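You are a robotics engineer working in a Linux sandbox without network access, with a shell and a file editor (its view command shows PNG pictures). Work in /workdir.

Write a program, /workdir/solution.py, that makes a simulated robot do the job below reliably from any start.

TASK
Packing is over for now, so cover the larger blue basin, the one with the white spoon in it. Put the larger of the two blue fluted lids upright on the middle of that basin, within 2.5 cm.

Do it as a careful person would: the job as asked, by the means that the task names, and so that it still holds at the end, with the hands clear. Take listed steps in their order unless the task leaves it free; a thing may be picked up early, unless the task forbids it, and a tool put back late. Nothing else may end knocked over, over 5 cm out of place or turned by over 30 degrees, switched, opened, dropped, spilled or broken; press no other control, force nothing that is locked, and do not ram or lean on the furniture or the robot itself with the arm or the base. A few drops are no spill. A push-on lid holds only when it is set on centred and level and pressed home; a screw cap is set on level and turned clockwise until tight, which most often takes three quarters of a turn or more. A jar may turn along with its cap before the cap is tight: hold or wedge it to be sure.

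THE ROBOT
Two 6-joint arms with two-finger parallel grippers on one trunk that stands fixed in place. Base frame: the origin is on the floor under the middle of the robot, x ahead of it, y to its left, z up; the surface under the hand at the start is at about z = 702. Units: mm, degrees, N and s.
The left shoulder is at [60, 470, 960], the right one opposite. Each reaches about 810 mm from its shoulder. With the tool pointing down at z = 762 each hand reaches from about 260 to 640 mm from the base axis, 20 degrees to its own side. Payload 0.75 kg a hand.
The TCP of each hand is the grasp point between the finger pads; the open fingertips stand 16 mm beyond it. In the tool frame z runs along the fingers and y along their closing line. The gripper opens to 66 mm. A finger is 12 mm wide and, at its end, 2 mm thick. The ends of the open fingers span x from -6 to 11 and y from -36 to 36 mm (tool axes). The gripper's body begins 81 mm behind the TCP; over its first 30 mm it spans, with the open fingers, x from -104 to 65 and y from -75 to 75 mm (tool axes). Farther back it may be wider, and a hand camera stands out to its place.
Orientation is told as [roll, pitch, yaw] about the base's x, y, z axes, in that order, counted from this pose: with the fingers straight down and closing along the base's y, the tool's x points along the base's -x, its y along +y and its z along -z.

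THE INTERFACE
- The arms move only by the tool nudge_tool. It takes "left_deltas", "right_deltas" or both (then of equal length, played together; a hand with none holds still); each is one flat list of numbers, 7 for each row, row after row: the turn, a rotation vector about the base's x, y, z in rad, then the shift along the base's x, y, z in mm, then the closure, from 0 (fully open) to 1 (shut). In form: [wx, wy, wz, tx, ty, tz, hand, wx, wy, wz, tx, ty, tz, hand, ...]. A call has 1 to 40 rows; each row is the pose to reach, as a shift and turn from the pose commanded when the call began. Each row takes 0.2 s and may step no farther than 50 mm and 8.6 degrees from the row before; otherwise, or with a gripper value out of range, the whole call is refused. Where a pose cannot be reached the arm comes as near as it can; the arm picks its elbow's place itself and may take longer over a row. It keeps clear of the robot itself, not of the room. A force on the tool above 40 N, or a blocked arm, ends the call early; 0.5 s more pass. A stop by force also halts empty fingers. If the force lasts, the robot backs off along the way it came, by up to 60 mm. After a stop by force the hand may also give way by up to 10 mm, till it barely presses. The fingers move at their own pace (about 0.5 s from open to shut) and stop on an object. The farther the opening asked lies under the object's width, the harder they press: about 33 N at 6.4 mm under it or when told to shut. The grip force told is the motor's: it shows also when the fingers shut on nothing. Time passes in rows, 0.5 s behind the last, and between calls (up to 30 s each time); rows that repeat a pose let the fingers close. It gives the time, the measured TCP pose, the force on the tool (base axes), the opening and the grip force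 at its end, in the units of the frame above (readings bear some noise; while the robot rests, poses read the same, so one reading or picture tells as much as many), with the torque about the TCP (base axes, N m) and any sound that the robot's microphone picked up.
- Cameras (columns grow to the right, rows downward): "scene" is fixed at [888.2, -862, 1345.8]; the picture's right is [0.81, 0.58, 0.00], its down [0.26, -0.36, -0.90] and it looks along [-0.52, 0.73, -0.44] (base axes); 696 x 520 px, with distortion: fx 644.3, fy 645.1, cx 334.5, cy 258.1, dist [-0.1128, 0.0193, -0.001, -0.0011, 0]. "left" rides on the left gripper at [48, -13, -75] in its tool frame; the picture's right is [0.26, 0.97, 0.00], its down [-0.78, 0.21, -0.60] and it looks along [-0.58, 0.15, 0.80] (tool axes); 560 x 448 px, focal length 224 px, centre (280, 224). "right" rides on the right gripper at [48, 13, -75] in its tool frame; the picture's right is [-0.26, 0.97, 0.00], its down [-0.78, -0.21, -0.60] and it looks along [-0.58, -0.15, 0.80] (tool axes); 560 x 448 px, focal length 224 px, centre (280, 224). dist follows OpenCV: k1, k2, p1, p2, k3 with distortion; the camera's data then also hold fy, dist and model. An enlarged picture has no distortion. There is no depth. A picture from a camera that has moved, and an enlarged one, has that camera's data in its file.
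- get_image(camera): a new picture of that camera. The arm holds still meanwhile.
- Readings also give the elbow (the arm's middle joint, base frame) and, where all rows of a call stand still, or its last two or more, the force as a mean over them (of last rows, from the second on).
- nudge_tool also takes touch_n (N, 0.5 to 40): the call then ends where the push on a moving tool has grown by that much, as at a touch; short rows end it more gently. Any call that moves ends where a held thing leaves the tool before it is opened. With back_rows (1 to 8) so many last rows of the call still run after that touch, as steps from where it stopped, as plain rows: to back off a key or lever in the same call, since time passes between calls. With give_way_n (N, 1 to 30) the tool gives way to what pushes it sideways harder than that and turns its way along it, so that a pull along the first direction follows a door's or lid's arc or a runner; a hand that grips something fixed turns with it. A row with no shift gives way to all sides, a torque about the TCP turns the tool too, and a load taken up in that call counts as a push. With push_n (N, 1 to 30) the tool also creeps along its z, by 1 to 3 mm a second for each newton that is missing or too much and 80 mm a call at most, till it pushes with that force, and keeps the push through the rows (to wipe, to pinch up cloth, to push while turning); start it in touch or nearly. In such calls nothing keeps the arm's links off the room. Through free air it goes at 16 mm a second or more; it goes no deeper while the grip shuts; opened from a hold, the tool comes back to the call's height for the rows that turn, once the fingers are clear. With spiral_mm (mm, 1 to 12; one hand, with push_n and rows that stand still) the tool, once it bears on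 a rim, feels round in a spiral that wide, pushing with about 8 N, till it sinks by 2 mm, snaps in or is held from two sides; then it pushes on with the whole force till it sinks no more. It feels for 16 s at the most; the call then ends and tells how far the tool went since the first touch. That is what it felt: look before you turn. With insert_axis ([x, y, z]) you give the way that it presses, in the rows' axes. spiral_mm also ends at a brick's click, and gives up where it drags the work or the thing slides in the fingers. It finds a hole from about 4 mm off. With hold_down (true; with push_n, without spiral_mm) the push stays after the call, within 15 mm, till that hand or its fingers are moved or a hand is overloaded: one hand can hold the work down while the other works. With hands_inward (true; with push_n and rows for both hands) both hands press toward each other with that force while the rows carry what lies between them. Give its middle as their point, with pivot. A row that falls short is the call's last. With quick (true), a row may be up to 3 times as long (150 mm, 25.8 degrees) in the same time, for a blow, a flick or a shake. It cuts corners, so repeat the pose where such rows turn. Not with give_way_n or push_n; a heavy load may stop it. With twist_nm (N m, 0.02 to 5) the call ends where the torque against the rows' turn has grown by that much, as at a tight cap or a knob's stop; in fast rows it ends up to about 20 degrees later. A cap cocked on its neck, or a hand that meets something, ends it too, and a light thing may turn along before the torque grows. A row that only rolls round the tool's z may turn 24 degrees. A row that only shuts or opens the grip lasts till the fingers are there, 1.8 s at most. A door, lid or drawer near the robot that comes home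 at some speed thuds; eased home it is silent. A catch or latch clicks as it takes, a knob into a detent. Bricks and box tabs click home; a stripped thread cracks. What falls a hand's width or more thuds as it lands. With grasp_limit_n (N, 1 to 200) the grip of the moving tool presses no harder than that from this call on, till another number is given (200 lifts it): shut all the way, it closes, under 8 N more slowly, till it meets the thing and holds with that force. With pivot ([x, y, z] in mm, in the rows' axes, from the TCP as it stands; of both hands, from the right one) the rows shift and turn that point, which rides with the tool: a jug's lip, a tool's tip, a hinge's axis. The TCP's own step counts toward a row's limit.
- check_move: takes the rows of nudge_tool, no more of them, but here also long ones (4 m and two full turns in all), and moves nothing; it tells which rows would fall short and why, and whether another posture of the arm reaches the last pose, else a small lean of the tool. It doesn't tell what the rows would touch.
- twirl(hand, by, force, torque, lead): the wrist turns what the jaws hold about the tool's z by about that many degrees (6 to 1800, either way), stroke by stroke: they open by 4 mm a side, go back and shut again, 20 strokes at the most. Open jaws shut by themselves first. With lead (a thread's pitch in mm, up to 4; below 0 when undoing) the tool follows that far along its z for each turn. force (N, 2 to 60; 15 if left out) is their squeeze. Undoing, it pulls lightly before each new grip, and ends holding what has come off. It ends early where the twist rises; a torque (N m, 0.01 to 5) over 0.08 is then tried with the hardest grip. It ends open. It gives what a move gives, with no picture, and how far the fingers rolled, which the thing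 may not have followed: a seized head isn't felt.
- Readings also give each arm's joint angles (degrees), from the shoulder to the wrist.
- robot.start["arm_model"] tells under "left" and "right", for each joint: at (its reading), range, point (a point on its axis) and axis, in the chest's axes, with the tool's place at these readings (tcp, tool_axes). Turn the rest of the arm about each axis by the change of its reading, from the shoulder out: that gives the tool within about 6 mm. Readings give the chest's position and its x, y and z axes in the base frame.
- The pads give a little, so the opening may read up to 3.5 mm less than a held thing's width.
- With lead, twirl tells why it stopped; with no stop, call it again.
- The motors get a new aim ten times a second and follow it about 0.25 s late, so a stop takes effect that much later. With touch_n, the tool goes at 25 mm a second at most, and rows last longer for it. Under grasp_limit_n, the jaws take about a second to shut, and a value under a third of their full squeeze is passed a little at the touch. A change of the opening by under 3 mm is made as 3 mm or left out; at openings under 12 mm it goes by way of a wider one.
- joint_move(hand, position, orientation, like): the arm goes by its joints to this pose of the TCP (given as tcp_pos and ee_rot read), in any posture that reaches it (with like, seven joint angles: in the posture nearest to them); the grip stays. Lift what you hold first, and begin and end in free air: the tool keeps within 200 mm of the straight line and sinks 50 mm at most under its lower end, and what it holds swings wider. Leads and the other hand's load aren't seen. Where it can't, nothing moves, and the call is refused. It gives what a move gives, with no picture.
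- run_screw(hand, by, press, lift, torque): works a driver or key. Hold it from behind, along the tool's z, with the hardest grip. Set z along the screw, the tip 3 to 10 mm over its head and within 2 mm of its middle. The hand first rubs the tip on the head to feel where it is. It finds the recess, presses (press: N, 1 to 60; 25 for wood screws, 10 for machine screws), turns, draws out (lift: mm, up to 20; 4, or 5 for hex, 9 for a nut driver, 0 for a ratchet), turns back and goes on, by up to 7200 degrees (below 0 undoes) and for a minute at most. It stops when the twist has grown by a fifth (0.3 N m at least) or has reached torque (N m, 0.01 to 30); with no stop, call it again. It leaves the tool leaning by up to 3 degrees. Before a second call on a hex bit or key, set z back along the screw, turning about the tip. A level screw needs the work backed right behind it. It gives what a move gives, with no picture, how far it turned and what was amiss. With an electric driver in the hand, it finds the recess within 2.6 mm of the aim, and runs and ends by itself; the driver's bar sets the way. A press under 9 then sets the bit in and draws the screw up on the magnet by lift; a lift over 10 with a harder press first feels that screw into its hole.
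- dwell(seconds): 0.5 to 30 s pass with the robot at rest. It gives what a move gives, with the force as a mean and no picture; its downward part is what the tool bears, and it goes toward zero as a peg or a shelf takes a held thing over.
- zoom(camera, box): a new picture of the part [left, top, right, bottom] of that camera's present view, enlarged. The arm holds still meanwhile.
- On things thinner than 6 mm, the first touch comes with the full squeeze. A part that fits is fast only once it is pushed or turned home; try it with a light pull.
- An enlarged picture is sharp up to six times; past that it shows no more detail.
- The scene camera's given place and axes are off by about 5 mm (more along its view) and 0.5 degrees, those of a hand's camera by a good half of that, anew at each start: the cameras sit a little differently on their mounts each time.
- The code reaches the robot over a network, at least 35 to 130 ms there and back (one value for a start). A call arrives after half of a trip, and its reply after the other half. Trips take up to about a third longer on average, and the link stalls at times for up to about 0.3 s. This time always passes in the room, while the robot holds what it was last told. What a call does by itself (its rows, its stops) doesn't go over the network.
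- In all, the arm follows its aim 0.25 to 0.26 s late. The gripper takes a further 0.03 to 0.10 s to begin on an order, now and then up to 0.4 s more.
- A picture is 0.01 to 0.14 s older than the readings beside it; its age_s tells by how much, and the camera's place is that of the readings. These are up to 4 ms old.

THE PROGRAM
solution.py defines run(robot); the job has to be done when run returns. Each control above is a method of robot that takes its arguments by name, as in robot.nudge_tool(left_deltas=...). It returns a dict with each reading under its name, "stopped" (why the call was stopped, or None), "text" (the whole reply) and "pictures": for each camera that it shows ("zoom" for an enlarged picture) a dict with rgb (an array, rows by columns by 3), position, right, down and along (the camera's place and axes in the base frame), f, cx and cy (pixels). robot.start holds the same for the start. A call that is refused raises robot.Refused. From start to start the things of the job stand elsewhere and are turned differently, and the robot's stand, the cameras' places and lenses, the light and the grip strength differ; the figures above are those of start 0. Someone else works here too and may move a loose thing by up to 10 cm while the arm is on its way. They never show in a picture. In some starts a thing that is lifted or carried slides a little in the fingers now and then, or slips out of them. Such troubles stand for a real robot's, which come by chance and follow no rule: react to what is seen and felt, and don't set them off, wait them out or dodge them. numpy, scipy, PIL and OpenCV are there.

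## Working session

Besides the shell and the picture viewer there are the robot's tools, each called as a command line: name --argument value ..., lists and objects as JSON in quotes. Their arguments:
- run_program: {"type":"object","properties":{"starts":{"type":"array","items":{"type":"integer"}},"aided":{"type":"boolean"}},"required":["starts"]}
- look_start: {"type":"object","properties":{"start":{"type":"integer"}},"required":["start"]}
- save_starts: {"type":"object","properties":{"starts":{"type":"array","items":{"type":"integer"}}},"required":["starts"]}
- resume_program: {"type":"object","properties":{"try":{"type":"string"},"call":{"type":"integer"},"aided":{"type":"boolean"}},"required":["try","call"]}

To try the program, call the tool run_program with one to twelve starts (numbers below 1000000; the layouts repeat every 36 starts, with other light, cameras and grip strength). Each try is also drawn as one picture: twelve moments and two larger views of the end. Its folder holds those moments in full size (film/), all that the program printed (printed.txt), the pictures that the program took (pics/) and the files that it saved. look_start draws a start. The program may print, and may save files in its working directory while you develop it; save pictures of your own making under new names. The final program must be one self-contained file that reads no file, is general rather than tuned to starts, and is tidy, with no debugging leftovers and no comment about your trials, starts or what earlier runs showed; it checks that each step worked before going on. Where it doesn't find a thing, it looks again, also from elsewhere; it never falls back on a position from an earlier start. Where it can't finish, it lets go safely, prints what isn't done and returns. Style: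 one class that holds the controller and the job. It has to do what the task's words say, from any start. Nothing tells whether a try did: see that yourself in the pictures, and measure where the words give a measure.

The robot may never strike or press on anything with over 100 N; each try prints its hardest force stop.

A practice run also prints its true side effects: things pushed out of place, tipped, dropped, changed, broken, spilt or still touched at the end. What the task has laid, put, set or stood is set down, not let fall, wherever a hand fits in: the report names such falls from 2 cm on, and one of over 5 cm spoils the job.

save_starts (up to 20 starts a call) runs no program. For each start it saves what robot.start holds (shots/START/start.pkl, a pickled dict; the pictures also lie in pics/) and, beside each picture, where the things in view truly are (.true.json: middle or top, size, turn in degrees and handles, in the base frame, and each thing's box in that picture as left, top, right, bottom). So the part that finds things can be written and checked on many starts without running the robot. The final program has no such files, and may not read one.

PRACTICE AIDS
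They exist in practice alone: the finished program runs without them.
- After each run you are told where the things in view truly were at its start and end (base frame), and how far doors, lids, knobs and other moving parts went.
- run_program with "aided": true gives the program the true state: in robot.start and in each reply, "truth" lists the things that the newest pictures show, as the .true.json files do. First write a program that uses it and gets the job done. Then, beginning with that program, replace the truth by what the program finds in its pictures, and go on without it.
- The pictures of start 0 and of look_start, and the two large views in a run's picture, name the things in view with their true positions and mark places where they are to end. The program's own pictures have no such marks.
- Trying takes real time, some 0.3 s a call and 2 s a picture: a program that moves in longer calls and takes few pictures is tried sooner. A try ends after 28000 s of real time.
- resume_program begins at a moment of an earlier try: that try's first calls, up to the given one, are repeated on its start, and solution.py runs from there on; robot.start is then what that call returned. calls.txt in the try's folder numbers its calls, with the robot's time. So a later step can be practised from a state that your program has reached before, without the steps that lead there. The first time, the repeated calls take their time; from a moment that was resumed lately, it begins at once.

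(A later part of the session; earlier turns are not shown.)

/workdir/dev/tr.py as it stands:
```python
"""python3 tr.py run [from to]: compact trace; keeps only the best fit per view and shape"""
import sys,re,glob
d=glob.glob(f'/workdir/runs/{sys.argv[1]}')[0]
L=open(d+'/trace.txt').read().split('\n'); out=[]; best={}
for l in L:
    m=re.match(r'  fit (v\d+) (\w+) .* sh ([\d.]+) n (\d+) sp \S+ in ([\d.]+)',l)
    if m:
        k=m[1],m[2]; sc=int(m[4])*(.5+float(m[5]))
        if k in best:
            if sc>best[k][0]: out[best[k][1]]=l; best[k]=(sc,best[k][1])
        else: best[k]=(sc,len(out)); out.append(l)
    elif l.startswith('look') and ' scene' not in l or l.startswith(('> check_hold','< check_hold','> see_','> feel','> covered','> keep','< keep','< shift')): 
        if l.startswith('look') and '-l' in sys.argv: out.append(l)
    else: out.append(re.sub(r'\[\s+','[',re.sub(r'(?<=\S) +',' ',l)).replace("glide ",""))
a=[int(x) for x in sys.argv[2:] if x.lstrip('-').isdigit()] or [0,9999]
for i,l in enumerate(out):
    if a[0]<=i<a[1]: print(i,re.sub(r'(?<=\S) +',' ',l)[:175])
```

run_program --starts '[7,11,14,18,20,31]' --aided true

```text
start 7: the program ran to its end; ended at 529 s after 170 calls; force stops 0; side effects: basin lid was dropped, not set down; large fluted lid was let fall 7 cm into its place; picture: runs/009_start7/film.png
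truly, at the start (base frame, mm): large fluted lid middle [424.0, 198.0, 726.0], turned -90.0 degrees; large serving basin middle [440.0, -18.0, 743.0], turned -90.0 degrees; serving spoon middle [413.0, -27.0, 747.0], turned 39.0 degrees; icing crumb middle [385.0, -13.0, 707.0], turned -92.0 degrees; icing crumb middle [423.0, -62.0, 706.0], turned -92.0 degrees; icing crumb middle [370.0, 11.0, 707.0], turned -92.0 degrees; broken biscuit middle [388.0, 14.0, 709.0], turned -92.0 degrees; icing crumb middle [371.0, 21.0, 707.0], turned -92.0 degrees; icing crumb middle [376.0, 32.0, 708.0], turned -92.0 degrees; icing crumb middle [392.0, 32.0, 708.0], turned -93.0 degrees; ring biscuit middle [516.0, -24.0, 711.0], turned -92.0 degrees; ring biscuit middle [517.0, 15.0, 712.0], turned -92.0 degrees; crumpled film bag middle [683.0, 267.0, 710.0], its own corners [[642.0, 213.0, 710.0], [711.0, 206.0, 711.0], [723.0, 316.0, 709.0], [653.0, 323.0, 709.0]], 100% lying open; taped biscuit carton middle [756.0, -39.0, 822.0], turned -88.0 degrees
truly, at the end (base frame, mm): large fluted lid middle [388.0, 129.0, 767.0], turned -82.0 degrees; large serving basin middle [440.0, -18.0, 743.0], turned -90.0 degrees; serving spoon middle [413.0, -27.0, 747.0], turned 39.0 degrees; icing crumb middle [392.0, 32.0, 708.0], turned -93.0 degrees; icing crumb middle [376.0, 31.0, 708.0], turned -92.0 degrees; icing crumb middle [371.0, 21.0, 707.0], turned -92.0 degrees; broken biscuit middle [388.0, 14.0, 709.0], turned -92.0 degrees; icing crumb middle [385.0, -13.0, 707.0], turned -92.0 degrees; ring biscuit middle [517.0, 15.0, 712.0], turned -92.0 degrees; ring biscuit middle [516.0, -24.0, 711.0], turned -92.0 degrees; taped biscuit carton middle [756.0, -39.0, 822.0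], turned -88.0 degrees; crumpled film bag middle [683.0, 267.0, 710.0], its own corners [[642.0, 213.0, 710.0], [711.0, 206.0, 711.0], [723.0, 316.0, 709.0], [653.0, 323.0, 709.0]], 100% lying open
Starting afresh, since things are no longer where they were.
Starting afresh, since things are no longer where they were.
Starting afresh, since things are no longer where they were.
Starting afresh, since things are no longer where they were.
Starting afresh, since things are no longer where they were.
Starting afresh, since things are no longer where they were.
Starting afresh, since things are no longer where they were.
Starting afresh, since things are no longer where they were.
Starting afresh, since things are no longer where they were.
Starting afresh, since things are no longer where they were.
Starting afresh, since things are no longer where they were.
Starting afresh, since things are no longer where they were.
Not done: the large lid is not on the middle of the large basin (things are no longer where they were).

start 11: the program ran to its end; ended at 787 s after 364 calls; force stops 0; side effects: basin lid was dropped, not set down; large fluted lid was let fall 6 cm into its place; picture: runs/009_start11/film.png
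truly, at the start (base frame, mm): large fluted lid middle [305.0, -81.0, 726.0], turned -90.0 degrees; large serving basin middle [390.0, -321.0, 743.0], turned -90.0 degrees; serving spoon middle [363.0, -330.0, 747.0], turned 39.0 degrees; icing crumb middle [373.0, -365.0, 706.0], turned -92.0 degrees; icing crumb middle [335.0, -316.0, 707.0], turned -92.0 degrees; broken biscuit middle [338.0, -289.0, 709.0], turned -92.0 degrees; icing crumb middle [320.0, -292.0, 707.0], turned -92.0 degrees; ring biscuit middle [466.0, -327.0, 711.0], turned -92.0 degrees; icing crumb middle [321.0, -282.0, 707.0], turned -92.0 degrees; icing crumb middle [342.0, -271.0, 708.0], turned -93.0 degrees; icing crumb middle [326.0, -271.0, 708.0], turned -92.0 degrees; ring biscuit middle [467.0, -288.0, 712.0], turned -92.0 degrees; taped biscuit carton middle [706.0, -89.0, 822.0], turned -88.0 degrees
truly, at the end (base frame, mm): large fluted lid middle [385.0, -188.0, 776.0], turned -90.0 degrees; large serving basin middle [392.0, -324.0, 743.0], turned -90.0 degrees; serving spoon middle [376.0, -329.0, 745.0], turned 43.0 degrees; icing crumb middle [344.0, -272.0, 708.0], turned -93.0 degrees; icing crumb middle [328.0, -273.0, 708.0], turned -92.0 degrees; broken biscuit middle [339.0, -291.0, 709.0], turned -92.0 degrees; ring biscuit middle [469.0, -292.0, 712.0], turned -93.0 degrees; ring biscuit middle [468.0, -329.0, 711.0], turned -92.0 degrees; taped biscuit carton middle [706.0, -89.0, 822.0], turned -88.0 degrees; four-ring packet middle [553.0, 577.0, 714.0], turned -97.0 degrees; full carrier bag middle [497.0, 675.0, 731.0], turned -102.0 degrees
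Done: the large lid lies on the middle of the large basin.
Done: the large lid lies on the middle of the large basin.
Starting afresh, since things are no longer where they were.
Starting afresh, since things are no longer where they were.
Starting afresh, since things are no longer where they were.
Starting afresh, since things are no longer where they were.
Starting afresh, since things are no longer where they were.
Starting afresh, since things are no longer where they were.
Starting afresh, since things are no longer where they were.
Starting afresh, since things are no longer where they were.
Starting afresh, since things are no longer where they were.
Starting afresh, since things are no longer where they were.
Starting afresh, since things are no longer where they were.
Starting afresh, since things are no longer where they were.
Not done: the large lid is not on the middle of the large basin (things are no longer where they were).

start 14: the program ran to its end; ended at 658 s after 384 calls; force stops 0; side effects: none; picture: runs/009_start14/film.png
truly, at the start (base frame, mm): large fluted lid middle [363.0, 284.0, 726.0], turned -90.0 degrees; large serving basin middle [390.0, 79.0, 743.0], turned -90.0 degrees; serving spoon middle [363.0, 70.0, 747.0], turned 39.0 degrees; icing crumb middle [335.0, 84.0, 707.0], turned -92.0 degrees; icing crumb middle [320.0, 108.0, 707.0], turned -92.0 degrees; broken biscuit middle [338.0, 111.0, 709.0], turned -92.0 degrees; icing crumb middle [321.0, 118.0, 707.0], turned -92.0 degrees; icing crumb middle [326.0, 129.0, 708.0], turned -92.0 degrees; icing crumb middle [342.0, 129.0, 708.0], turned -93.0 degrees; ring biscuit middle [466.0, 73.0, 711.0], turned -92.0 degrees; four-ring packet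 middle [553.0, 627.0, 714.0], turned -97.0 degrees; full carrier bag middle [497.0, 725.0, 731.0], turned -102.0 degrees; crumpled film bag middle [633.0, 267.0, 710.0], its own corners [[592.0, 213.0, 710.0], [661.0, 206.0, 711.0], [673.0, 316.0, 709.0], [603.0, 323.0, 709.0]], 100% lying open; taped biscuit carton middle [706.0, -39.0, 822.0], turned -88.0 degrees; small fluted lid middle [680.0, 653.0, 730.0], turned -93.0 degrees; rubber scrap middle [735.0, 467.0, 709.0], turned -90.0 degrees
truly, at the end (base frame, mm): large fluted lid middle [397.0, 76.0, 802.0], turned -91.0 degrees; large serving basin middle [395.0, 77.0, 743.0], turned -91.0 degrees; taped biscuit carton middle [706.0, -39.0, 822.0], turned -88.0 degrees; crumpled film bag middle [633.0, 267.0, 710.0], its own corners [[592.0, 213.0, 710.0], [661.0, 206.0, 711.0], [673.0, 316.0, 709.0], [603.0, 323.0, 709.0]], 100% lying open
Done: the large lid lies on the middle of the large basin.
Done: the large lid lies on the middle of the large basin.
Starting afresh, since things are no longer where they were.
Starting afresh, since things are no longer where they were.
Starting afresh, since the lid is no longer where it was.
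Starting afresh, since the basin was lost from sight.
Starting afresh, since the basin was lost from sight.
Done: the large lid lies on the middle of the large basin.

start 18: the program ran to its end; ended at 311 s after 200 calls; force stops 0; side effects: none; picture: runs/009_start18/film.png
truly, at the start (base frame, mm): large fluted lid middle [372.0, 320.0, 726.0], turned -90.0 degrees; large serving basin middle [390.0, 105.0, 743.0], turned -90.0 degrees; serving spoon middle [363.0, 96.0, 747.0], turned 39.0 degrees; icing crumb middle [335.0, 110.0, 707.0], turned -92.0 degrees; icing crumb middle [320.0, 134.0, 707.0], turned -92.0 degrees; broken biscuit middle [338.0, 137.0, 709.0], turned -92.0 degrees; icing crumb middle [321.0, 144.0, 707.0], turned -92.0 degrees; icing crumb middle [326.0, 155.0, 708.0], turned -92.0 degrees; icing crumb middle [342.0, 155.0, 708.0], turned -93.0 degrees; ring biscuit middle [466.0, 99.0, 711.0], turned -92.0 degrees; ring biscuit middle [467.0, 138.0, 712.0], turned -92.0 degrees; taped biscuit carton middle [706.0, 11.0, 822.0], turned -88.0 degrees
truly, at the end (base frame, mm): large fluted lid middle [384.0, 101.0, 809.0], turned -86.0 degrees; large serving basin middle [386.0, 103.0, 743.0], turned -90.0 degrees; serving spoon middle [365.0, 96.0, 746.0], turned 42.0 degrees; taped biscuit carton middle [706.0, 11.0, 822.0], turned -88.0 degrees; ring biscuit middle [337.0, -726.0, 727.0], turned -140.0 degrees; ring biscuit middle [387.0, -734.0, 732.0], turned -72.0 degrees; small serving basin middle [370.0, -750.0, 736.0], turned -86.0 degrees; ring biscuit middle [364.0, -733.0, 719.0], turned 21.0 degrees; ring biscuit middle [321.0, -731.0, 712.0], turned -92.0 degrees; ring biscuit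 middle [414.0, -727.0, 712.0], turned 111.0 degrees; ring biscuit middle [345.0, -760.0, 730.0], turned -101.0 degrees; crumpled film bag middle [633.0, 318.0, 710.0], its own corners [[592.0, 263.0, 710.0], [661.0, 256.0, 711.0], [673.0, 366.0, 709.0], [603.0, 373.0, 709.0]], 100% lying open; ring biscuit middle [427.0, -745.0, 722.0], turned 45.0 degrees
Done: the large lid lies on the middle of the large basin.
Done: the large lid lies on the middle of the large basin.
Done: the large lid lies on the middle of the large basin.

start 20: the program ran to its end; ended at 544 s after 326 calls; force stops 0; side effects: none; picture: runs/009_start20/film.png
truly, at the start (base frame, mm): large fluted lid middle [427.0, -81.0, 726.0], turned -90.0 degrees; large serving basin middle [440.0, -305.0, 743.0], turned -90.0 degrees; four-ring packet middle [603.0, 627.0, 714.0], turned -97.0 degrees; full carrier bag middle [547.0, 725.0, 731.0], turned -102.0 degrees; serving spoon middle [413.0, -314.0, 747.0], turned 39.0 degrees; icing crumb middle [385.0, -300.0, 707.0], turned -92.0 degrees; broken biscuit middle [388.0, -273.0, 709.0], turned -92.0 degrees; icing crumb middle [376.0, -255.0, 708.0], turned -92.0 degrees; ring biscuit middle [516.0, -311.0, 711.0], turned -92.0 degrees; ring biscuit middle [517.0, -272.0, 712.0], turned -92.0 degrees; lid middle [370.0, 920.0, 761.0], turned 0.0 degrees; small fluted lid middle [730.0, 653.0, 730.0], turned -93.0 degrees; food box middle [370.0, 920.0, 732.0], turned 0.0 degrees
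truly, at the end (base frame, mm): large fluted lid middle [445.0, -300.0, 809.0], turned -93.0 degrees; large serving basin middle [440.0, -305.0, 743.0], turned -90.0 degrees; serving spoon middle [422.0, -313.0, 746.0], turned 44.0 degrees
setup the right arm was stopped: stopped in row 11 (right hand): the held thing left the tool; the commanded pose is now the measured one
Starting afresh, since the right arm was stopped: stopped in row 7 (right hand): the held thing left the tool; the commanded pose is now the measured one.
Done: the large lid lies on the middle of the large basin.
Done: the large lid lies on the middle of the large basin.
Done: the large lid lies on the middle of the large basin.
Done: the large lid lies on the middle of the large basin.

start 31: the program ran to its end; ended at 1019 s after 523 calls; force stops 0; side effects: large fluted lid was let fall 3 cm into its place; picture: runs/009_start31/film.png
truly, at the start (base frame, mm): large fluted lid middle [364.0, -67.0, 726.0], turned -90.0 degrees; large serving basin middle [390.0, -293.0, 743.0], turned -90.0 degrees; serving spoon middle [363.0, -302.0, 747.0], turned 39.0 degrees; icing crumb middle [335.0, -288.0, 707.0], turned -92.0 degrees; icing crumb middle [320.0, -264.0, 707.0], turned -92.0 degrees; broken biscuit middle [338.0, -261.0, 709.0], turned -92.0 degrees; icing crumb middle [321.0, -254.0, 707.0], turned -92.0 degrees; icing crumb middle [326.0, -243.0, 708.0], turned -92.0 degrees; icing crumb middle [342.0, -243.0, 708.0], turned -93.0 degrees; ring biscuit middle [466.0, -299.0, 711.0], turned -92.0 degrees; ring biscuit middle [467.0, -260.0, 712.0], turned -92.0 degrees
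truly, at the end (base frame, mm): large fluted lid middle [395.0, -286.0, 809.0], turned -93.0 degrees; large serving basin middle [398.0, -295.0, 743.0], turned -91.0 degrees; serving spoon middle [372.0, -302.0, 747.0], turned 37.0 degrees; four-ring packet middle [553.0, 627.0, 714.0], turned -97.0 degrees; taped biscuit carton middle [706.0, -39.0, 822.0], turned -88.0 degrees
setup the lid is no longer where it was
Starting afresh, since things are no longer where they were.
Done: the large lid lies on the middle of the large basin.
setup things are no longer where they were
Done: the large lid lies on the middle of the large basin.
Starting afresh, since neither hand can carry the lid from where it lies.
Starting afresh, since things are no longer where they were.
Starting afresh, since things are no longer where they were.
Starting afresh, since things are no longer where they were.
Starting afresh, since things are no longer where they were.
Starting afresh, since neither hand can carry the lid from where it lies.
Done: the large lid lies on the middle of the large basin.
setup things are no longer where they were
Done: the large lid lies on the middle of the large basin.
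Starting afresh, since the fingers don't hold the knob.
Starting afresh, since things are no longer where they were.
Starting afresh, since things are no longer where they were.
Starting afresh, since things are no longer where they were.
Starting afresh, since neither hand can carry the lid from where it lies.
Starting afresh, since the right arm was stopped: stopped in row 5 (right hand): the held thing left the tool; the commanded pose is now the measured one.
Starting afresh, since the fingers don't hold the knob.
Done: the large lid lies on the middle of the large basin.
setup the fingers don't hold the knob
Starting afresh, since the lid is no longer where it was.
Starting afresh, since things are no longer where they were.
Done: the large lid lies on the middle of the large basin.
setup things are no longer where they were
Done: the large lid lies on the middle of the large basin.
```

```bash
cd /workdir; for s in 7 11 14 18 20 31; do echo "== $s"; python3 dev/tr.py 009_start$s -l | awk '/DROP/{d=1} /PRINT Done/{print; d=0} d&&/TRUE|DROP|PLAN|PRINT|see_lid/{print}' | sed -E 's/ op [0-9.]+ [0-9.]+//; s/Starting afresh, since//; s/ yaw [-0-9.]+ tilt \[-?0\. -?0\.\]$//' | cut -c1-110 | head -$([ $s = 31 ] && echo 70 || ([ $s = 7 ] && echo 9 || echo 30)); done
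```

```text
== 7
58 DROP -43 95 2 38
64 TRUE f:[388.0, 129.0, 767.0] y-82.0 t36 s:[440.0, -18.0, 743.0] y-90.0 t0
75 < see_lid None
83 < see_lid [393.5 110.7 745.6] yaw 6.2 tilt [-36. -3.3]
87 PLAN left yaw -60 lean 21 end [438.3 -22.8 783.4]
96 < see_lid None
97 PRINT  things are no longer where they were.
111 < see_lid [394.3 110.5 745.1] yaw 6.1 tilt [-35.9 -3.7]
115 PLAN left yaw -60 lean 21 end [439. -22.9 783.6]
== 11
62 DROP -21 104 2 38
67 TRUE f:[367.0, -185.0, 773.0] y-86.0 t43 s:[390.0, -321.0, 743.0] y-90.0 t0
77 < see_lid [360.4 -192.4 756.2] yaw 3.9 tilt [-41. -2.6]
81 PLAN right yaw 60 lean 21 end [382.3 -310.7 783.7]
90 < see_lid [355. -196.6 750.4] yaw 4.3 tilt [-41.9 -1.5]
139 TRUE f:[390.0, -312.0, 806.0] y-91.0 t3 s:[392.0, -324.0, 743.0] y-91.0 t0
148 < see_lid [385.7 -312.8 784.9]
152 PLAN right yaw 60 lean 0 end [387.8 -324.9 787.9]
161 < see_lid [385.9 -312.1 785.9]
207 TRUE f:[396.0, -322.0, 808.0] y-90.0 t1 s:[391.0, -324.0, 743.0] y-91.0 t0
216 < see_lid [391.5 -321.7 785.1]
219 PRINT Done: the large lid lies on the middle of the large basin.
255 DROP -6 22 -2 38
260 TRUE f:[387.0, -303.0, 809.0] y-91.0 t0 s:[391.0, -324.0, 743.0] y-91.0 t0
270 < see_lid [396.9 -303.3 790.5] yaw -1.3 tilt [-0.1 -0. ]
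274 PLAN right yaw 60 lean 0 end [409.7 -323.1 793.6]
283 < see_lid [405.1 -302.4 790.6]
330 TRUE f:[403.0, -322.0, 809.0] y-91.0 t1 s:[391.0, -324.0, 743.0] y-90.0 t0
339 < see_lid [399. -322.4 785.3]
343 PLAN right yaw 60 lean 0 end [387.1 -325.1 788.3]
352 < see_lid [398.9 -321.5 785.9]
405 TRUE f:[392.0, -324.0, 802.0] y-90.0 t0 s:[392.0, -323.0, 743.0] y-90.0 t0
414 < see_lid [388. -324.4 785.1]
417 PRINT Done: the large lid lies on the middle of the large basin.
456 DROP -17 96 1 38
461 TRUE f:[385.0, -188.0, 776.0] y-90.0 t47 s:[392.0, -324.0, 743.0] y-90.0 t0
471 < see_lid None
479 < see_lid [379.4 -191.4 760.9] yaw 0.6 tilt [-44.1 -0.6]
483 PLAN left yaw -60 lean 14 end [317. -99.2 702. ]
490 < see_lid [301.8 -288.3 779.7] yaw -8.6 tilt [-0.2 -0. ]
== 14
60 DROP 1 10 3 38
65 TRUE f:[391.0, 96.0, 806.0] y-93.0 t3 s:[390.0, 79.0, 743.0] y-90.0 t0
74 < see_lid [384.3 91.1 783.5]
78 PLAN left yaw -60 lean 7 end [382.9 75. 786.4]
87 < see_lid [390. 96.4 786.2]
138 TRUE f:[397.0, 80.0, 810.0] y-91.0 t0 s:[391.0, 80.0, 743.0] y-91.0 t0
147 < see_lid [393.4 75. 784.3]
150 PRINT Done: the large lid lies on the middle of the large basin.
196 DROP 2 56 2 38
201 TRUE f:[394.0, 129.0, 808.0] y-91.0 t5 s:[391.0, 80.0, 743.0] y-91.0 t0
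211 < see_lid [387.3 123.2 783.7]
215 PLAN left yaw -60 lean 7 end [384.8 75. 786.7]
224 < see_lid [390.8 124.6 785.5]
277 TRUE f:[394.0, 72.0, 807.0] y-90.0 t3 s:[393.0, 79.0, 743.0] y-91.0 t0
286 < see_lid [390.2 68.5 784.3]
289 PRINT Done: the large lid lies on the middle of the large basin.
331 DROP -38 107 -2 38
336 TRUE f:[351.0, 236.0, 767.0] y-86.0 t35 s:[394.0, 77.0, 743.0] y-91.0 t0
346 < see_lid [344.5 216. 748.8] yaw 6.0 tilt [-34.3 -2.9]
350 PLAN left yaw -60 lean 7 end [390.2 73.7 786.2]
358 < see_lid [397.5 253.4 720.7]
359 PRINT  things are no longer where they were.
372 < see_lid [345.8 213.2 748.4] yaw 6.2 tilt [-35.3 -3.4]
376 PLAN left yaw -60 lean 7 end [391.7 70.4 787.9]
384 < see_lid [397.5 252.3 721. ]
385 PRINT  things are no longer where they were.
398 < see_lid [348.4 212.2 738.9] yaw 7.4 tilt [-34.8 -5.1]
402 PLAN left yaw -60 lean 7 end [391.4 71.2 786.9]
411 < see_lid [372.1 230.7 750.5] yaw 9.0 tilt [-33.9 -5.5]
414 TRUE f:[368.0, 287.0, 726.0] y-88.0 t0 s:[394.0, 77.0, 743.0] y-91.0 t0
== 18
59 DROP 7 84 4 38
64 TRUE f:[399.0, 192.0, 809.0] y-86.0 t0 s:[390.0, 105.0, 743.0] y-90.0 t0
74 < see_lid [395.1 199.1 793.5] yaw 3.8 tilt [-0. 0.4]
78 PLAN left yaw -60 lean 0 end [385. 113.8 794.6]
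87 < see_lid [395.2 199.3 793.7] yaw 4.0 tilt [0.2 -0. ]
142 TRUE f:[386.0, 102.0, 809.0] y-89.0 t3 s:[390.0, 105.0, 743.0] y-90.0 t0
151 < see_lid [387.1 112.9 791.6]
154 PRINT Done: the large lid lies on the middle of the large basin.
198 DROP -1 20 -3 38
203 TRUE f:[391.0, 113.0, 809.0] y-94.0 t3 s:[385.0, 103.0, 743.0] y-90.0 t0
213 < see_lid [390.6 122. 791.4]
216 PRINT Done: the large lid lies on the middle of the large basin.
264 DROP -4 42 -4 38
269 TRUE f:[384.0, 147.0, 809.0] y-93.0 t0 s:[386.0, 103.0, 743.0] y-90.0 t0
279 < see_lid [382.2 153.8 791.7]
283 PLAN left yaw -60 lean 0 end [382.6 110.3 794.7]
292 < see_lid [381.6 152.9 791.7]
344 TRUE f:[384.0, 101.0, 809.0] y-86.0 t0 s:[386.0, 103.0, 743.0] y-90.0 t0
353 < see_lid [384.2 109.7 792.1]
356 PRINT Done: the large lid lies on the middle of the large basin.
== 20
217 PRINT Done: the large lid lies on the middle of the large basin.
255 DROP 0 14 3 38
260 TRUE f:[437.0, -289.0, 809.0] y-85.0 t0 s:[439.0, -305.0, 743.0] y-90.0 t0
270 < see_lid [437.6 -287. 783.1]
274 PLAN right yaw 60 lean 0 end [440. -303.5 786.1]
283 < see_lid [438.2 -287.2 783.6]
332 TRUE f:[439.0, -305.0, 809.0] y-93.0 t1 s:[439.0, -305.0, 743.0] y-90.0 t0
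341 < see_lid [439.9 -303. 782.8]
344 PRINT Done: the large lid lies on the middle of the large basin.
382 DROP 3 70 1 38
387 TRUE f:[443.0, -233.0, 809.0] y-91.0 t0 s:[439.0, -305.0, 743.0] y-90.0 t0
397 < see_lid [445.6 -232.3 784.6] yaw -0.5 tilt [-0.7 -0.4]
401 PLAN right yaw 60 lean 0 end [442.8 -304.5 786.9]
410 < see_lid [444.5 -231.3 785.5] yaw -1.2 tilt [-0.7 -0.1]
456 TRUE f:[442.0, -298.0, 809.0] y-94.0 t1 s:[439.0, -305.0, 743.0] y-90.0 t0
465 < see_lid [443.2 -296.1 783.1]
468 PRINT Done: the large lid lies on the middle of the large basin.
507 DROP -24 65 0 38
512 TRUE f:[419.0, -240.0, 809.0] y-92.0 t0 s:[440.0, -305.0, 743.0] y-90.0 t0
522 < see_lid [416.5 -239.6 784.7] yaw -1.3 tilt [-0.9 0.8]
526 PLAN right yaw 60 lean 0 end [436.9 -305.2 785.6]
535 < see_lid [415.1 -240.1 785.5] yaw -2.0 tilt [-1. 0.7]
578 TRUE f:[445.0, -300.0, 809.0] y-93.0 t2 s:[440.0, -305.0, 743.0] y-90.0 t0
587 < see_lid [446.5 -298.1 783.2]
590 PRINT Done: the large lid lies on the middle of the large basin.
== 31
167 PRINT Done: the large lid lies on the middle of the large basin.
190 PRINT Done: the large lid lies on the middle of the large basin.
230 DROP -7 37 4 38
235 TRUE f:[384.0, -260.0, 809.0] y-86.0 t0 s:[390.0, -293.0, 743.0] y-90.0 t0
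244 < see_lid [510.3 -343.3 735.2]
248 PRINT  neither hand can carry the lid from where it lies.
260 < see_lid [385.4 -265.3 779.5] yaw 4.1 tilt [0.1 -0.1]
264 PLAN right yaw 60 lean 0 end [395.5 -302.9 782.4]
273 < see_lid [407.9 -253.7 797.2] yaw 4.9 tilt [-0.4 -0.2]
327 TRUE f:[401.0, -287.0, 809.0] y-92.0 t0 s:[391.0, -293.0, 743.0] y-90.0 t0
334 < see_lid [345.6 -316.8 680.1] yaw 1.8 tilt [0. -0.1]
338 PLAN right yaw 60 lean 7 end [387.4 -287.2 790.3]
356 < see_lid [397.9 -282.2 785.4]
357 PRINT  things are no longer where they were.
369 < see_lid [436. -318.3 704.3]
373 PLAN right yaw 60 lean 0 end [386.2 -289.2 790.2]
390 < see_lid [502. -283.9 720.9]
391 PRINT  things are no longer where they were.
402 < see_lid [502.8 -301.8 709.9]
406 PLAN right yaw 180 lean 0 end [386.5 -288.8 790.6]
424 < see_lid [401. -286.3 786.4]
425 PRINT  things are no longer where they were.
438 < see_lid [401.7 -285.4 787.1] yaw 175.4 tilt [0. 0.1]
442 PLAN right yaw -120 lean 0 end [390.9 -294.8 790. ]
450 < see_lid [491.1 -255.3 711.2]
451 PRINT  things are no longer where they were.
464 < see_lid [397.9 -282.1 787.1]
468 PLAN right yaw -120 lean 0 end [386.4 -288.2 790.1]
477 < see_lid [397.4 -282.4 787.8]
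524 TRUE f:[390.0, -292.0, 807.0] y-91.0 t2 s:[391.0, -292.0, 743.0] y-90.0 t0
532 < see_lid [411.4 -297. 728.3]
536 PLAN right yaw -120 lean 0 end [388. -288.8 790.1]
554 < see_lid [388.9 -288.2 787.1]
600 TRUE f:[393.0, -288.0, 810.0] y-89.0 t0 s:[391.0, -292.0, 743.0] y-90.0 t0
607 < see_lid [510.2 -251.6 730.5]
611 PRINT  neither hand can carry the lid from where it lies.
622 < see_lid [394. -285.8 787.4]
625 PRINT Done: the large lid lies on the middle of the large basin.
647 PRINT Done: the large lid lies on the middle of the large basin.
687 DROP -11 32 3 38
692 TRUE f:[382.0, -262.0, 809.0] y-86.0 t0 s:[391.0, -292.0, 743.0] y-90.0 t0
702 < see_lid [396.2 -256.9 794.6]
706 PLAN right yaw -120 lean 0 end [413.7 -284.6 797.6]
715 < see_lid [411.1 -255.1 795.3]
735 PRINT  the fingers don't hold the knob.
750 < see_lid [408.1 -262.2 792.2]
754 PLAN right yaw -120 lean 0 end [432.7 -293.3 795.1]
762 < see_lid [509.7 -392.1 717.7]
763 PRINT  things are no longer where they were.
776 < see_lid [408.7 -263.6 792.2]
780 PLAN right yaw -120 lean 0 end [432.8 -294.2 795. ]
788 < see_lid [574.6 -369.1 718.5]
789 PRINT  things are no longer where they were.
802 < see_lid [410.8 -265.6 792.7]
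806 PLAN right yaw -120 lean 0 end [436. -297.4 795.6]
814 < see_lid [584.6 -361.5 719.8]
815 PRINT  things are no longer where they were.
825 < see_lid [534.2 -209.3 713.6]
829 PRINT  neither hand can carry the lid from where it lies.
840 < see_lid [413.3 -290.3 773.3]
844 PLAN right yaw -120 lean 0 end [431. -315.4 776.2]
853 < see_lid [412.4 -270.7 791. ] yaw -175.3 tilt [-0. -0.2]
876 PRINT  the right arm was stopped: stopped in row 5 (right hand): the held thing left the tool; the command
882 TRUE f:[383.0, -265.0, 809.0] y-94.0 t0 s:[394.0, -292.0, 743.0] y-90.0 t0
892 < see_lid [383.5 -233.2 786.8] yaw 176.0 tilt [-0. 0.1]
896 PLAN right yaw -120 lean 0 end [395.4 -237.9 789.7]
905 < see_lid [377.3 -204.7 787.1] yaw 177.2 tilt [11.3 0.8]
924 PRINT  the fingers don't hold the knob.
930 TRUE f:[384.0, -264.0, 809.0] y-94.0 t0 s:[394.0, -292.0, 743.0] y-90.0 t0
940 < see_lid [364.9 -216.8 778.1] yaw 176.3 tilt [-0.1 0. ]
```

```bash
cd /workdir && cat build.sh && wc -l src/*.py && cat src/a_head.py src/b_geom.py
```

```text
#!/bin/bash
cd /workdir
cat src/a_head.py src/b_geom.py src/c_vision.py > /tmp/s.py
printf '\n\n' >> /tmp/s.py
cat src/d_arm.py >> /tmp/s.py
printf '\n\n' >> /tmp/s.py
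cat src/e_job.py >> /tmp/s.py
[ "$1" = final ] || cat dev/debug.py >> /tmp/s.py
[ -n "$1" -a "$1" != final ] && cat dev/$1.py >> /tmp/s.py
python3 - <<'P'
import re
s=open('/tmp/s.py').read()
s=re.sub(r'\n{4,}','\n\n\n',s)
open('/workdir/solution.py','w').write(s)
compile(s,'solution.py','exec')
P
   13 src/a_head.py
  184 src/b_geom.py
  312 src/c_vision.py
   84 src/d_arm.py
  434 src/e_job.py
 1027 total
"""Cover the large blue basin with the large fluted lid.

Lid and basin are found by their colour and then measured by fitting their known outlines to the
edges in a hand camera's picture. All fine moves are made relative to such a measurement, since the
arm's own readings are off by millimetres and degrees. Lengths are in mm, poses are 4 x 4 matrices.
"""
from itertools import product
from types import SimpleNamespace

import cv2
import numpy as np
from scipy.spatial.transform import Rotation

TABLE_Z = 702.0
UP = np.array([0.0, 0.0, 1.0])

# ---------------------------------------------------------------------------------------- poses


def frame(position=(0, 0, 0), rotation=None):
    pose = np.eye(4)
    pose[:3, 3] = position
    if rotation is not None:
        pose[:3, :3] = rotation
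    return pose


def turn(vector):
    return Rotation.from_rotvec(np.array(vector, float)).as_matrix()


def turn_between(start, end):
    """The rotation vector that takes one pose's axes to another's."""
    return Rotation.from_matrix(end[:3, :3] @ start[:3, :3].T).as_rotvec()


def difference(start, end):
    """The shift and the turn that take one pose to another, as six numbers."""
    return np.r_[end[:3, 3] - start[:3, 3], turn_between(start, end)]


def stepped(pose, step):
    return frame(pose[:3, 3] + step[:3], turn(step[3:]) @ pose[:3, :3])


def about(pivot, rotation):
    return frame(pivot - rotation @ pivot, rotation)


def level_pose(x, y, z, yaw):
    return frame((x, y, z), turn(UP * yaw))


def shifted(pose, shift):
    return frame(shift) @ pose


def raised(pose, height):
    return shifted(pose, UP * height)


def aligned(pose, yaw):
    """Of a thing's two like poses, half a turn apart, the one nearer to this yaw."""
    return pose if np.cos(yaw_of(pose) - yaw) >= 0 else pose @ level_pose(0, 0, 0, np.pi)


def distance_between(one, other):
    """How far apart two poses are, seen from above."""
    return np.linalg.norm(one[:2, 3] - other[:2, 3])


def place(pose, points):
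    return points @ pose[:3, :3].T + pose[:3, 3]


def yaw_of(pose):
    return np.arctan2(pose[1, 0], pose[0, 0])


def tilt_of(pose):
    return np.degrees(np.arccos(np.clip(pose[2, 2], -1, 1)))


def on_table(pose):
    return tilt_of(pose) < 11 and abs(pose[2, 3] - TABLE_Z) < 30


def unit(vectors):
    return vectors / np.maximum(np.linalg.norm(vectors, axis=-1, keepdims=True), 1e-9)


# --------------------------------------------------------------------------------------- shapes
# A thing's frame has its origin under the middle of its foot and x along its length.

LID_HALF = (116.0, 78.0)
FLANGE_Z = 3.5
DOME_HALF = (109.5, 71.0)
DOME = [(1.0, 3.5), (0.97, 11), (0.9, 20), (0.8, 27.5), (0.7, 31.5), (0.55, 34.5)]  # scale, height
GROOVES = [[(27, 4.5, 32), (49, 9.5, 32), (70, 14.8, 29.5), (81, 16.8, 27), (97, 20.1, 18)],
           [(22, 14.3, 32), (45, 29.4, 32.3), (66, 41, 29.3), (76.6, 46.7, 26.3), (91.4, 56.5, 18)],
           [(10.5, 24, 32), (17.7, 37.6, 31.5), (24.2, 51.2, 27), (28.5, 59, 21)]]
KNOB_TOP = 48.0
KNOB_WIDTH = 23.0  # across the flats of the hexagon, two of which face the lid's long sides
RIM_Z = 83.0
SEAT_Z = 80.0  # of the lid's foot when it lies on the basin
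RIM_QUARTER = [(144.6, 0), (146.3, 10.2), (146.0, 19.2), (144.7, 26.8), (142.6, 34.2), (142.4, 44.9),
               (141.3, 51.4), (140.0, 56.6), (137.8, 61.4), (128.4, 74.1), (123.8, 82.0), (120.3, 85.8),
               (115.0, 89.8), (108.5, 92.7), (102.3, 93.8), (90.7, 93.9), (79.0, 93.0), (61.1, 94.1),
               (48.2, 94.5), (35.2, 94.1), (24.1, 93.2), (7.4, 94.4), (0, 94.4)]
RIM_HALF = (146.3, 94.5)
RECESS_HALF = (116.1, 78.4)
BASIN_FOOT_HALF = (92.0, 60.0)


def rounded_quarter(half, radius):
    angles = np.linspace(0, np.pi / 2, 10)
    arc = np.array(half) - radius + radius * np.c_[np.cos(angles), np.sin(angles)]
    return np.vstack([(half[0], 0), arc, (0, half[1])])


def along(line, count):
    """Evenly spaced points on a polyline, and its direction at each."""
    line = np.array(line, float)
    run = np.r_[0, np.cumsum(np.linalg.norm(np.diff(line, axis=0), axis=1))]
    stations = (np.arange(count) + 0.5) / count * run[-1]

    def at(distance):
        return np.stack([np.interp(distance, run, column) for column in line.T], 1)

    return at(stations), unit(at(stations + 1) - at(stations - 1))


def ring(quarter, z, count):
    """Points and anticlockwise directions of a level outline given by its first quadrant."""
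    q = np.array(quarter, float)
    loop = np.vstack([q, q[-2::-1] * (-1, 1), -q[1:], q[-2::-1] * (1, -1)])
    return along(np.c_[loop, np.full(len(loop), z)], count)


def hexagon(width, z, count):
    angles = np.radians(np.arange(7) * 60)
    return along(np.c_[width / 3 ** 0.5 * np.c_[np.cos(angles), np.sin(angles)], np.full(7, z)], count)


def make_shape(name, outline, thickness, creases, body, face):
    """The outline is the thing's outer edge and creases are the fainter edges within it.

    The points of body span its bulk, those of face lie on its well lit upper side.
    """
    points, directions = (np.vstack(column) for column in zip(outline, *creases))
    return SimpleNamespace(name=name, points=points, directions=directions, thickness=thickness,
                           outer=np.arange(len(points)) < len(outline[0]), body=np.vstack(body), face=np.vstack(face))


def lid_shape(outline_points):
    flange, dome = rounded_quarter(LID_HALF, 18.5), rounded_quarter(DOME_HALF, 20)
    grooves = [along(np.array(line) * (sx, sy, 1), 6) for line in GROOVES for sx in (1, -1) for sy in (1, -1)]
    creases = grooves + [hexagon(KNOB_WIDTH + 1.5, KNOB_TOP - 0.5, 18)]
    body = [ring(flange, 0, 20)[0]] + [ring(dome * scale, z, 12)[0] for scale, z in DOME[2::2]]
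    face = [ring(dome * scale, z, 16)[0] for scale, z in (DOME[1], DOME[-1])]
    return make_shape("lid", ring(flange, FLANGE_Z, outline_points), FLANGE_Z, creases, body, face)


def basin_shape():
    recess = ring(rounded_quarter(RECESS_HALF, 19), RIM_Z, 100)
    body = [ring(RIM_QUARTER, RIM_Z, 24)[0], ring(rounded_quarter(BASIN_FOOT_HALF, 20), 0, 16)[0]]
    face = [ring(rounded_quarter((131, 87), 35), RIM_Z, 32)[0]]
    return make_shape("basin", ring(RIM_QUARTER, RIM_Z, 200), 4.0, [recess], body, face)


LID, BASIN = lid_shape(180), basin_shape()
FLUTES = lid_shape(0)  # the lid by its knob and grooves alone, for where the basin's edges crowd its outline
LID_EDGE = LID.points[LID.outer][::5] * (1, 1, 0)


def box_distance(points, half, radius):
    """Signed level distance of points from a rounded rectangle about the origin."""
    beyond = np.abs(points[..., :2]) - half + radius
    return np.linalg.norm(np.maximum(beyond, 0), axis=-1) + np.minimum(beyond.max(-1), 0) - radius


def beside_basin(basin, points):
    """How far outside the basin's rim the points are, seen from above."""
    return box_distance(place(np.linalg.inv(basin), points), RIM_HALF, 42)


def behind_lid(lid, points, eye, rise=0.0):
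    """Which of the points do those parts of a lid hide, or nearly hide, that rise so far above them?"""
    inverse = np.linalg.inv(lid)
    points, eye = place(inverse, points), place(inverse, eye)
    slices = [(LID_HALF, 18.5, 0.0), (LID_HALF, 18.5, FLANGE_Z), ((11, 11), 11, 40), ((11, 11), 11, KNOB_TOP)]
    slices += [(np.array(DOME_HALF) * scale, 20 * scale, z) for scale, z in DOME[1:]]
    hidden = np.zeros(len(points), bool)
    for half, radius, z in slices:
        crossing = points + ((z - points[:, 2]) / (eye[2] - points[:, 2]))[:, None] * (eye - points)
        hidden |= (z > points[:, 2] + rise) & (box_distance(crossing, half, radius) < 2.5)
    return hidden
```

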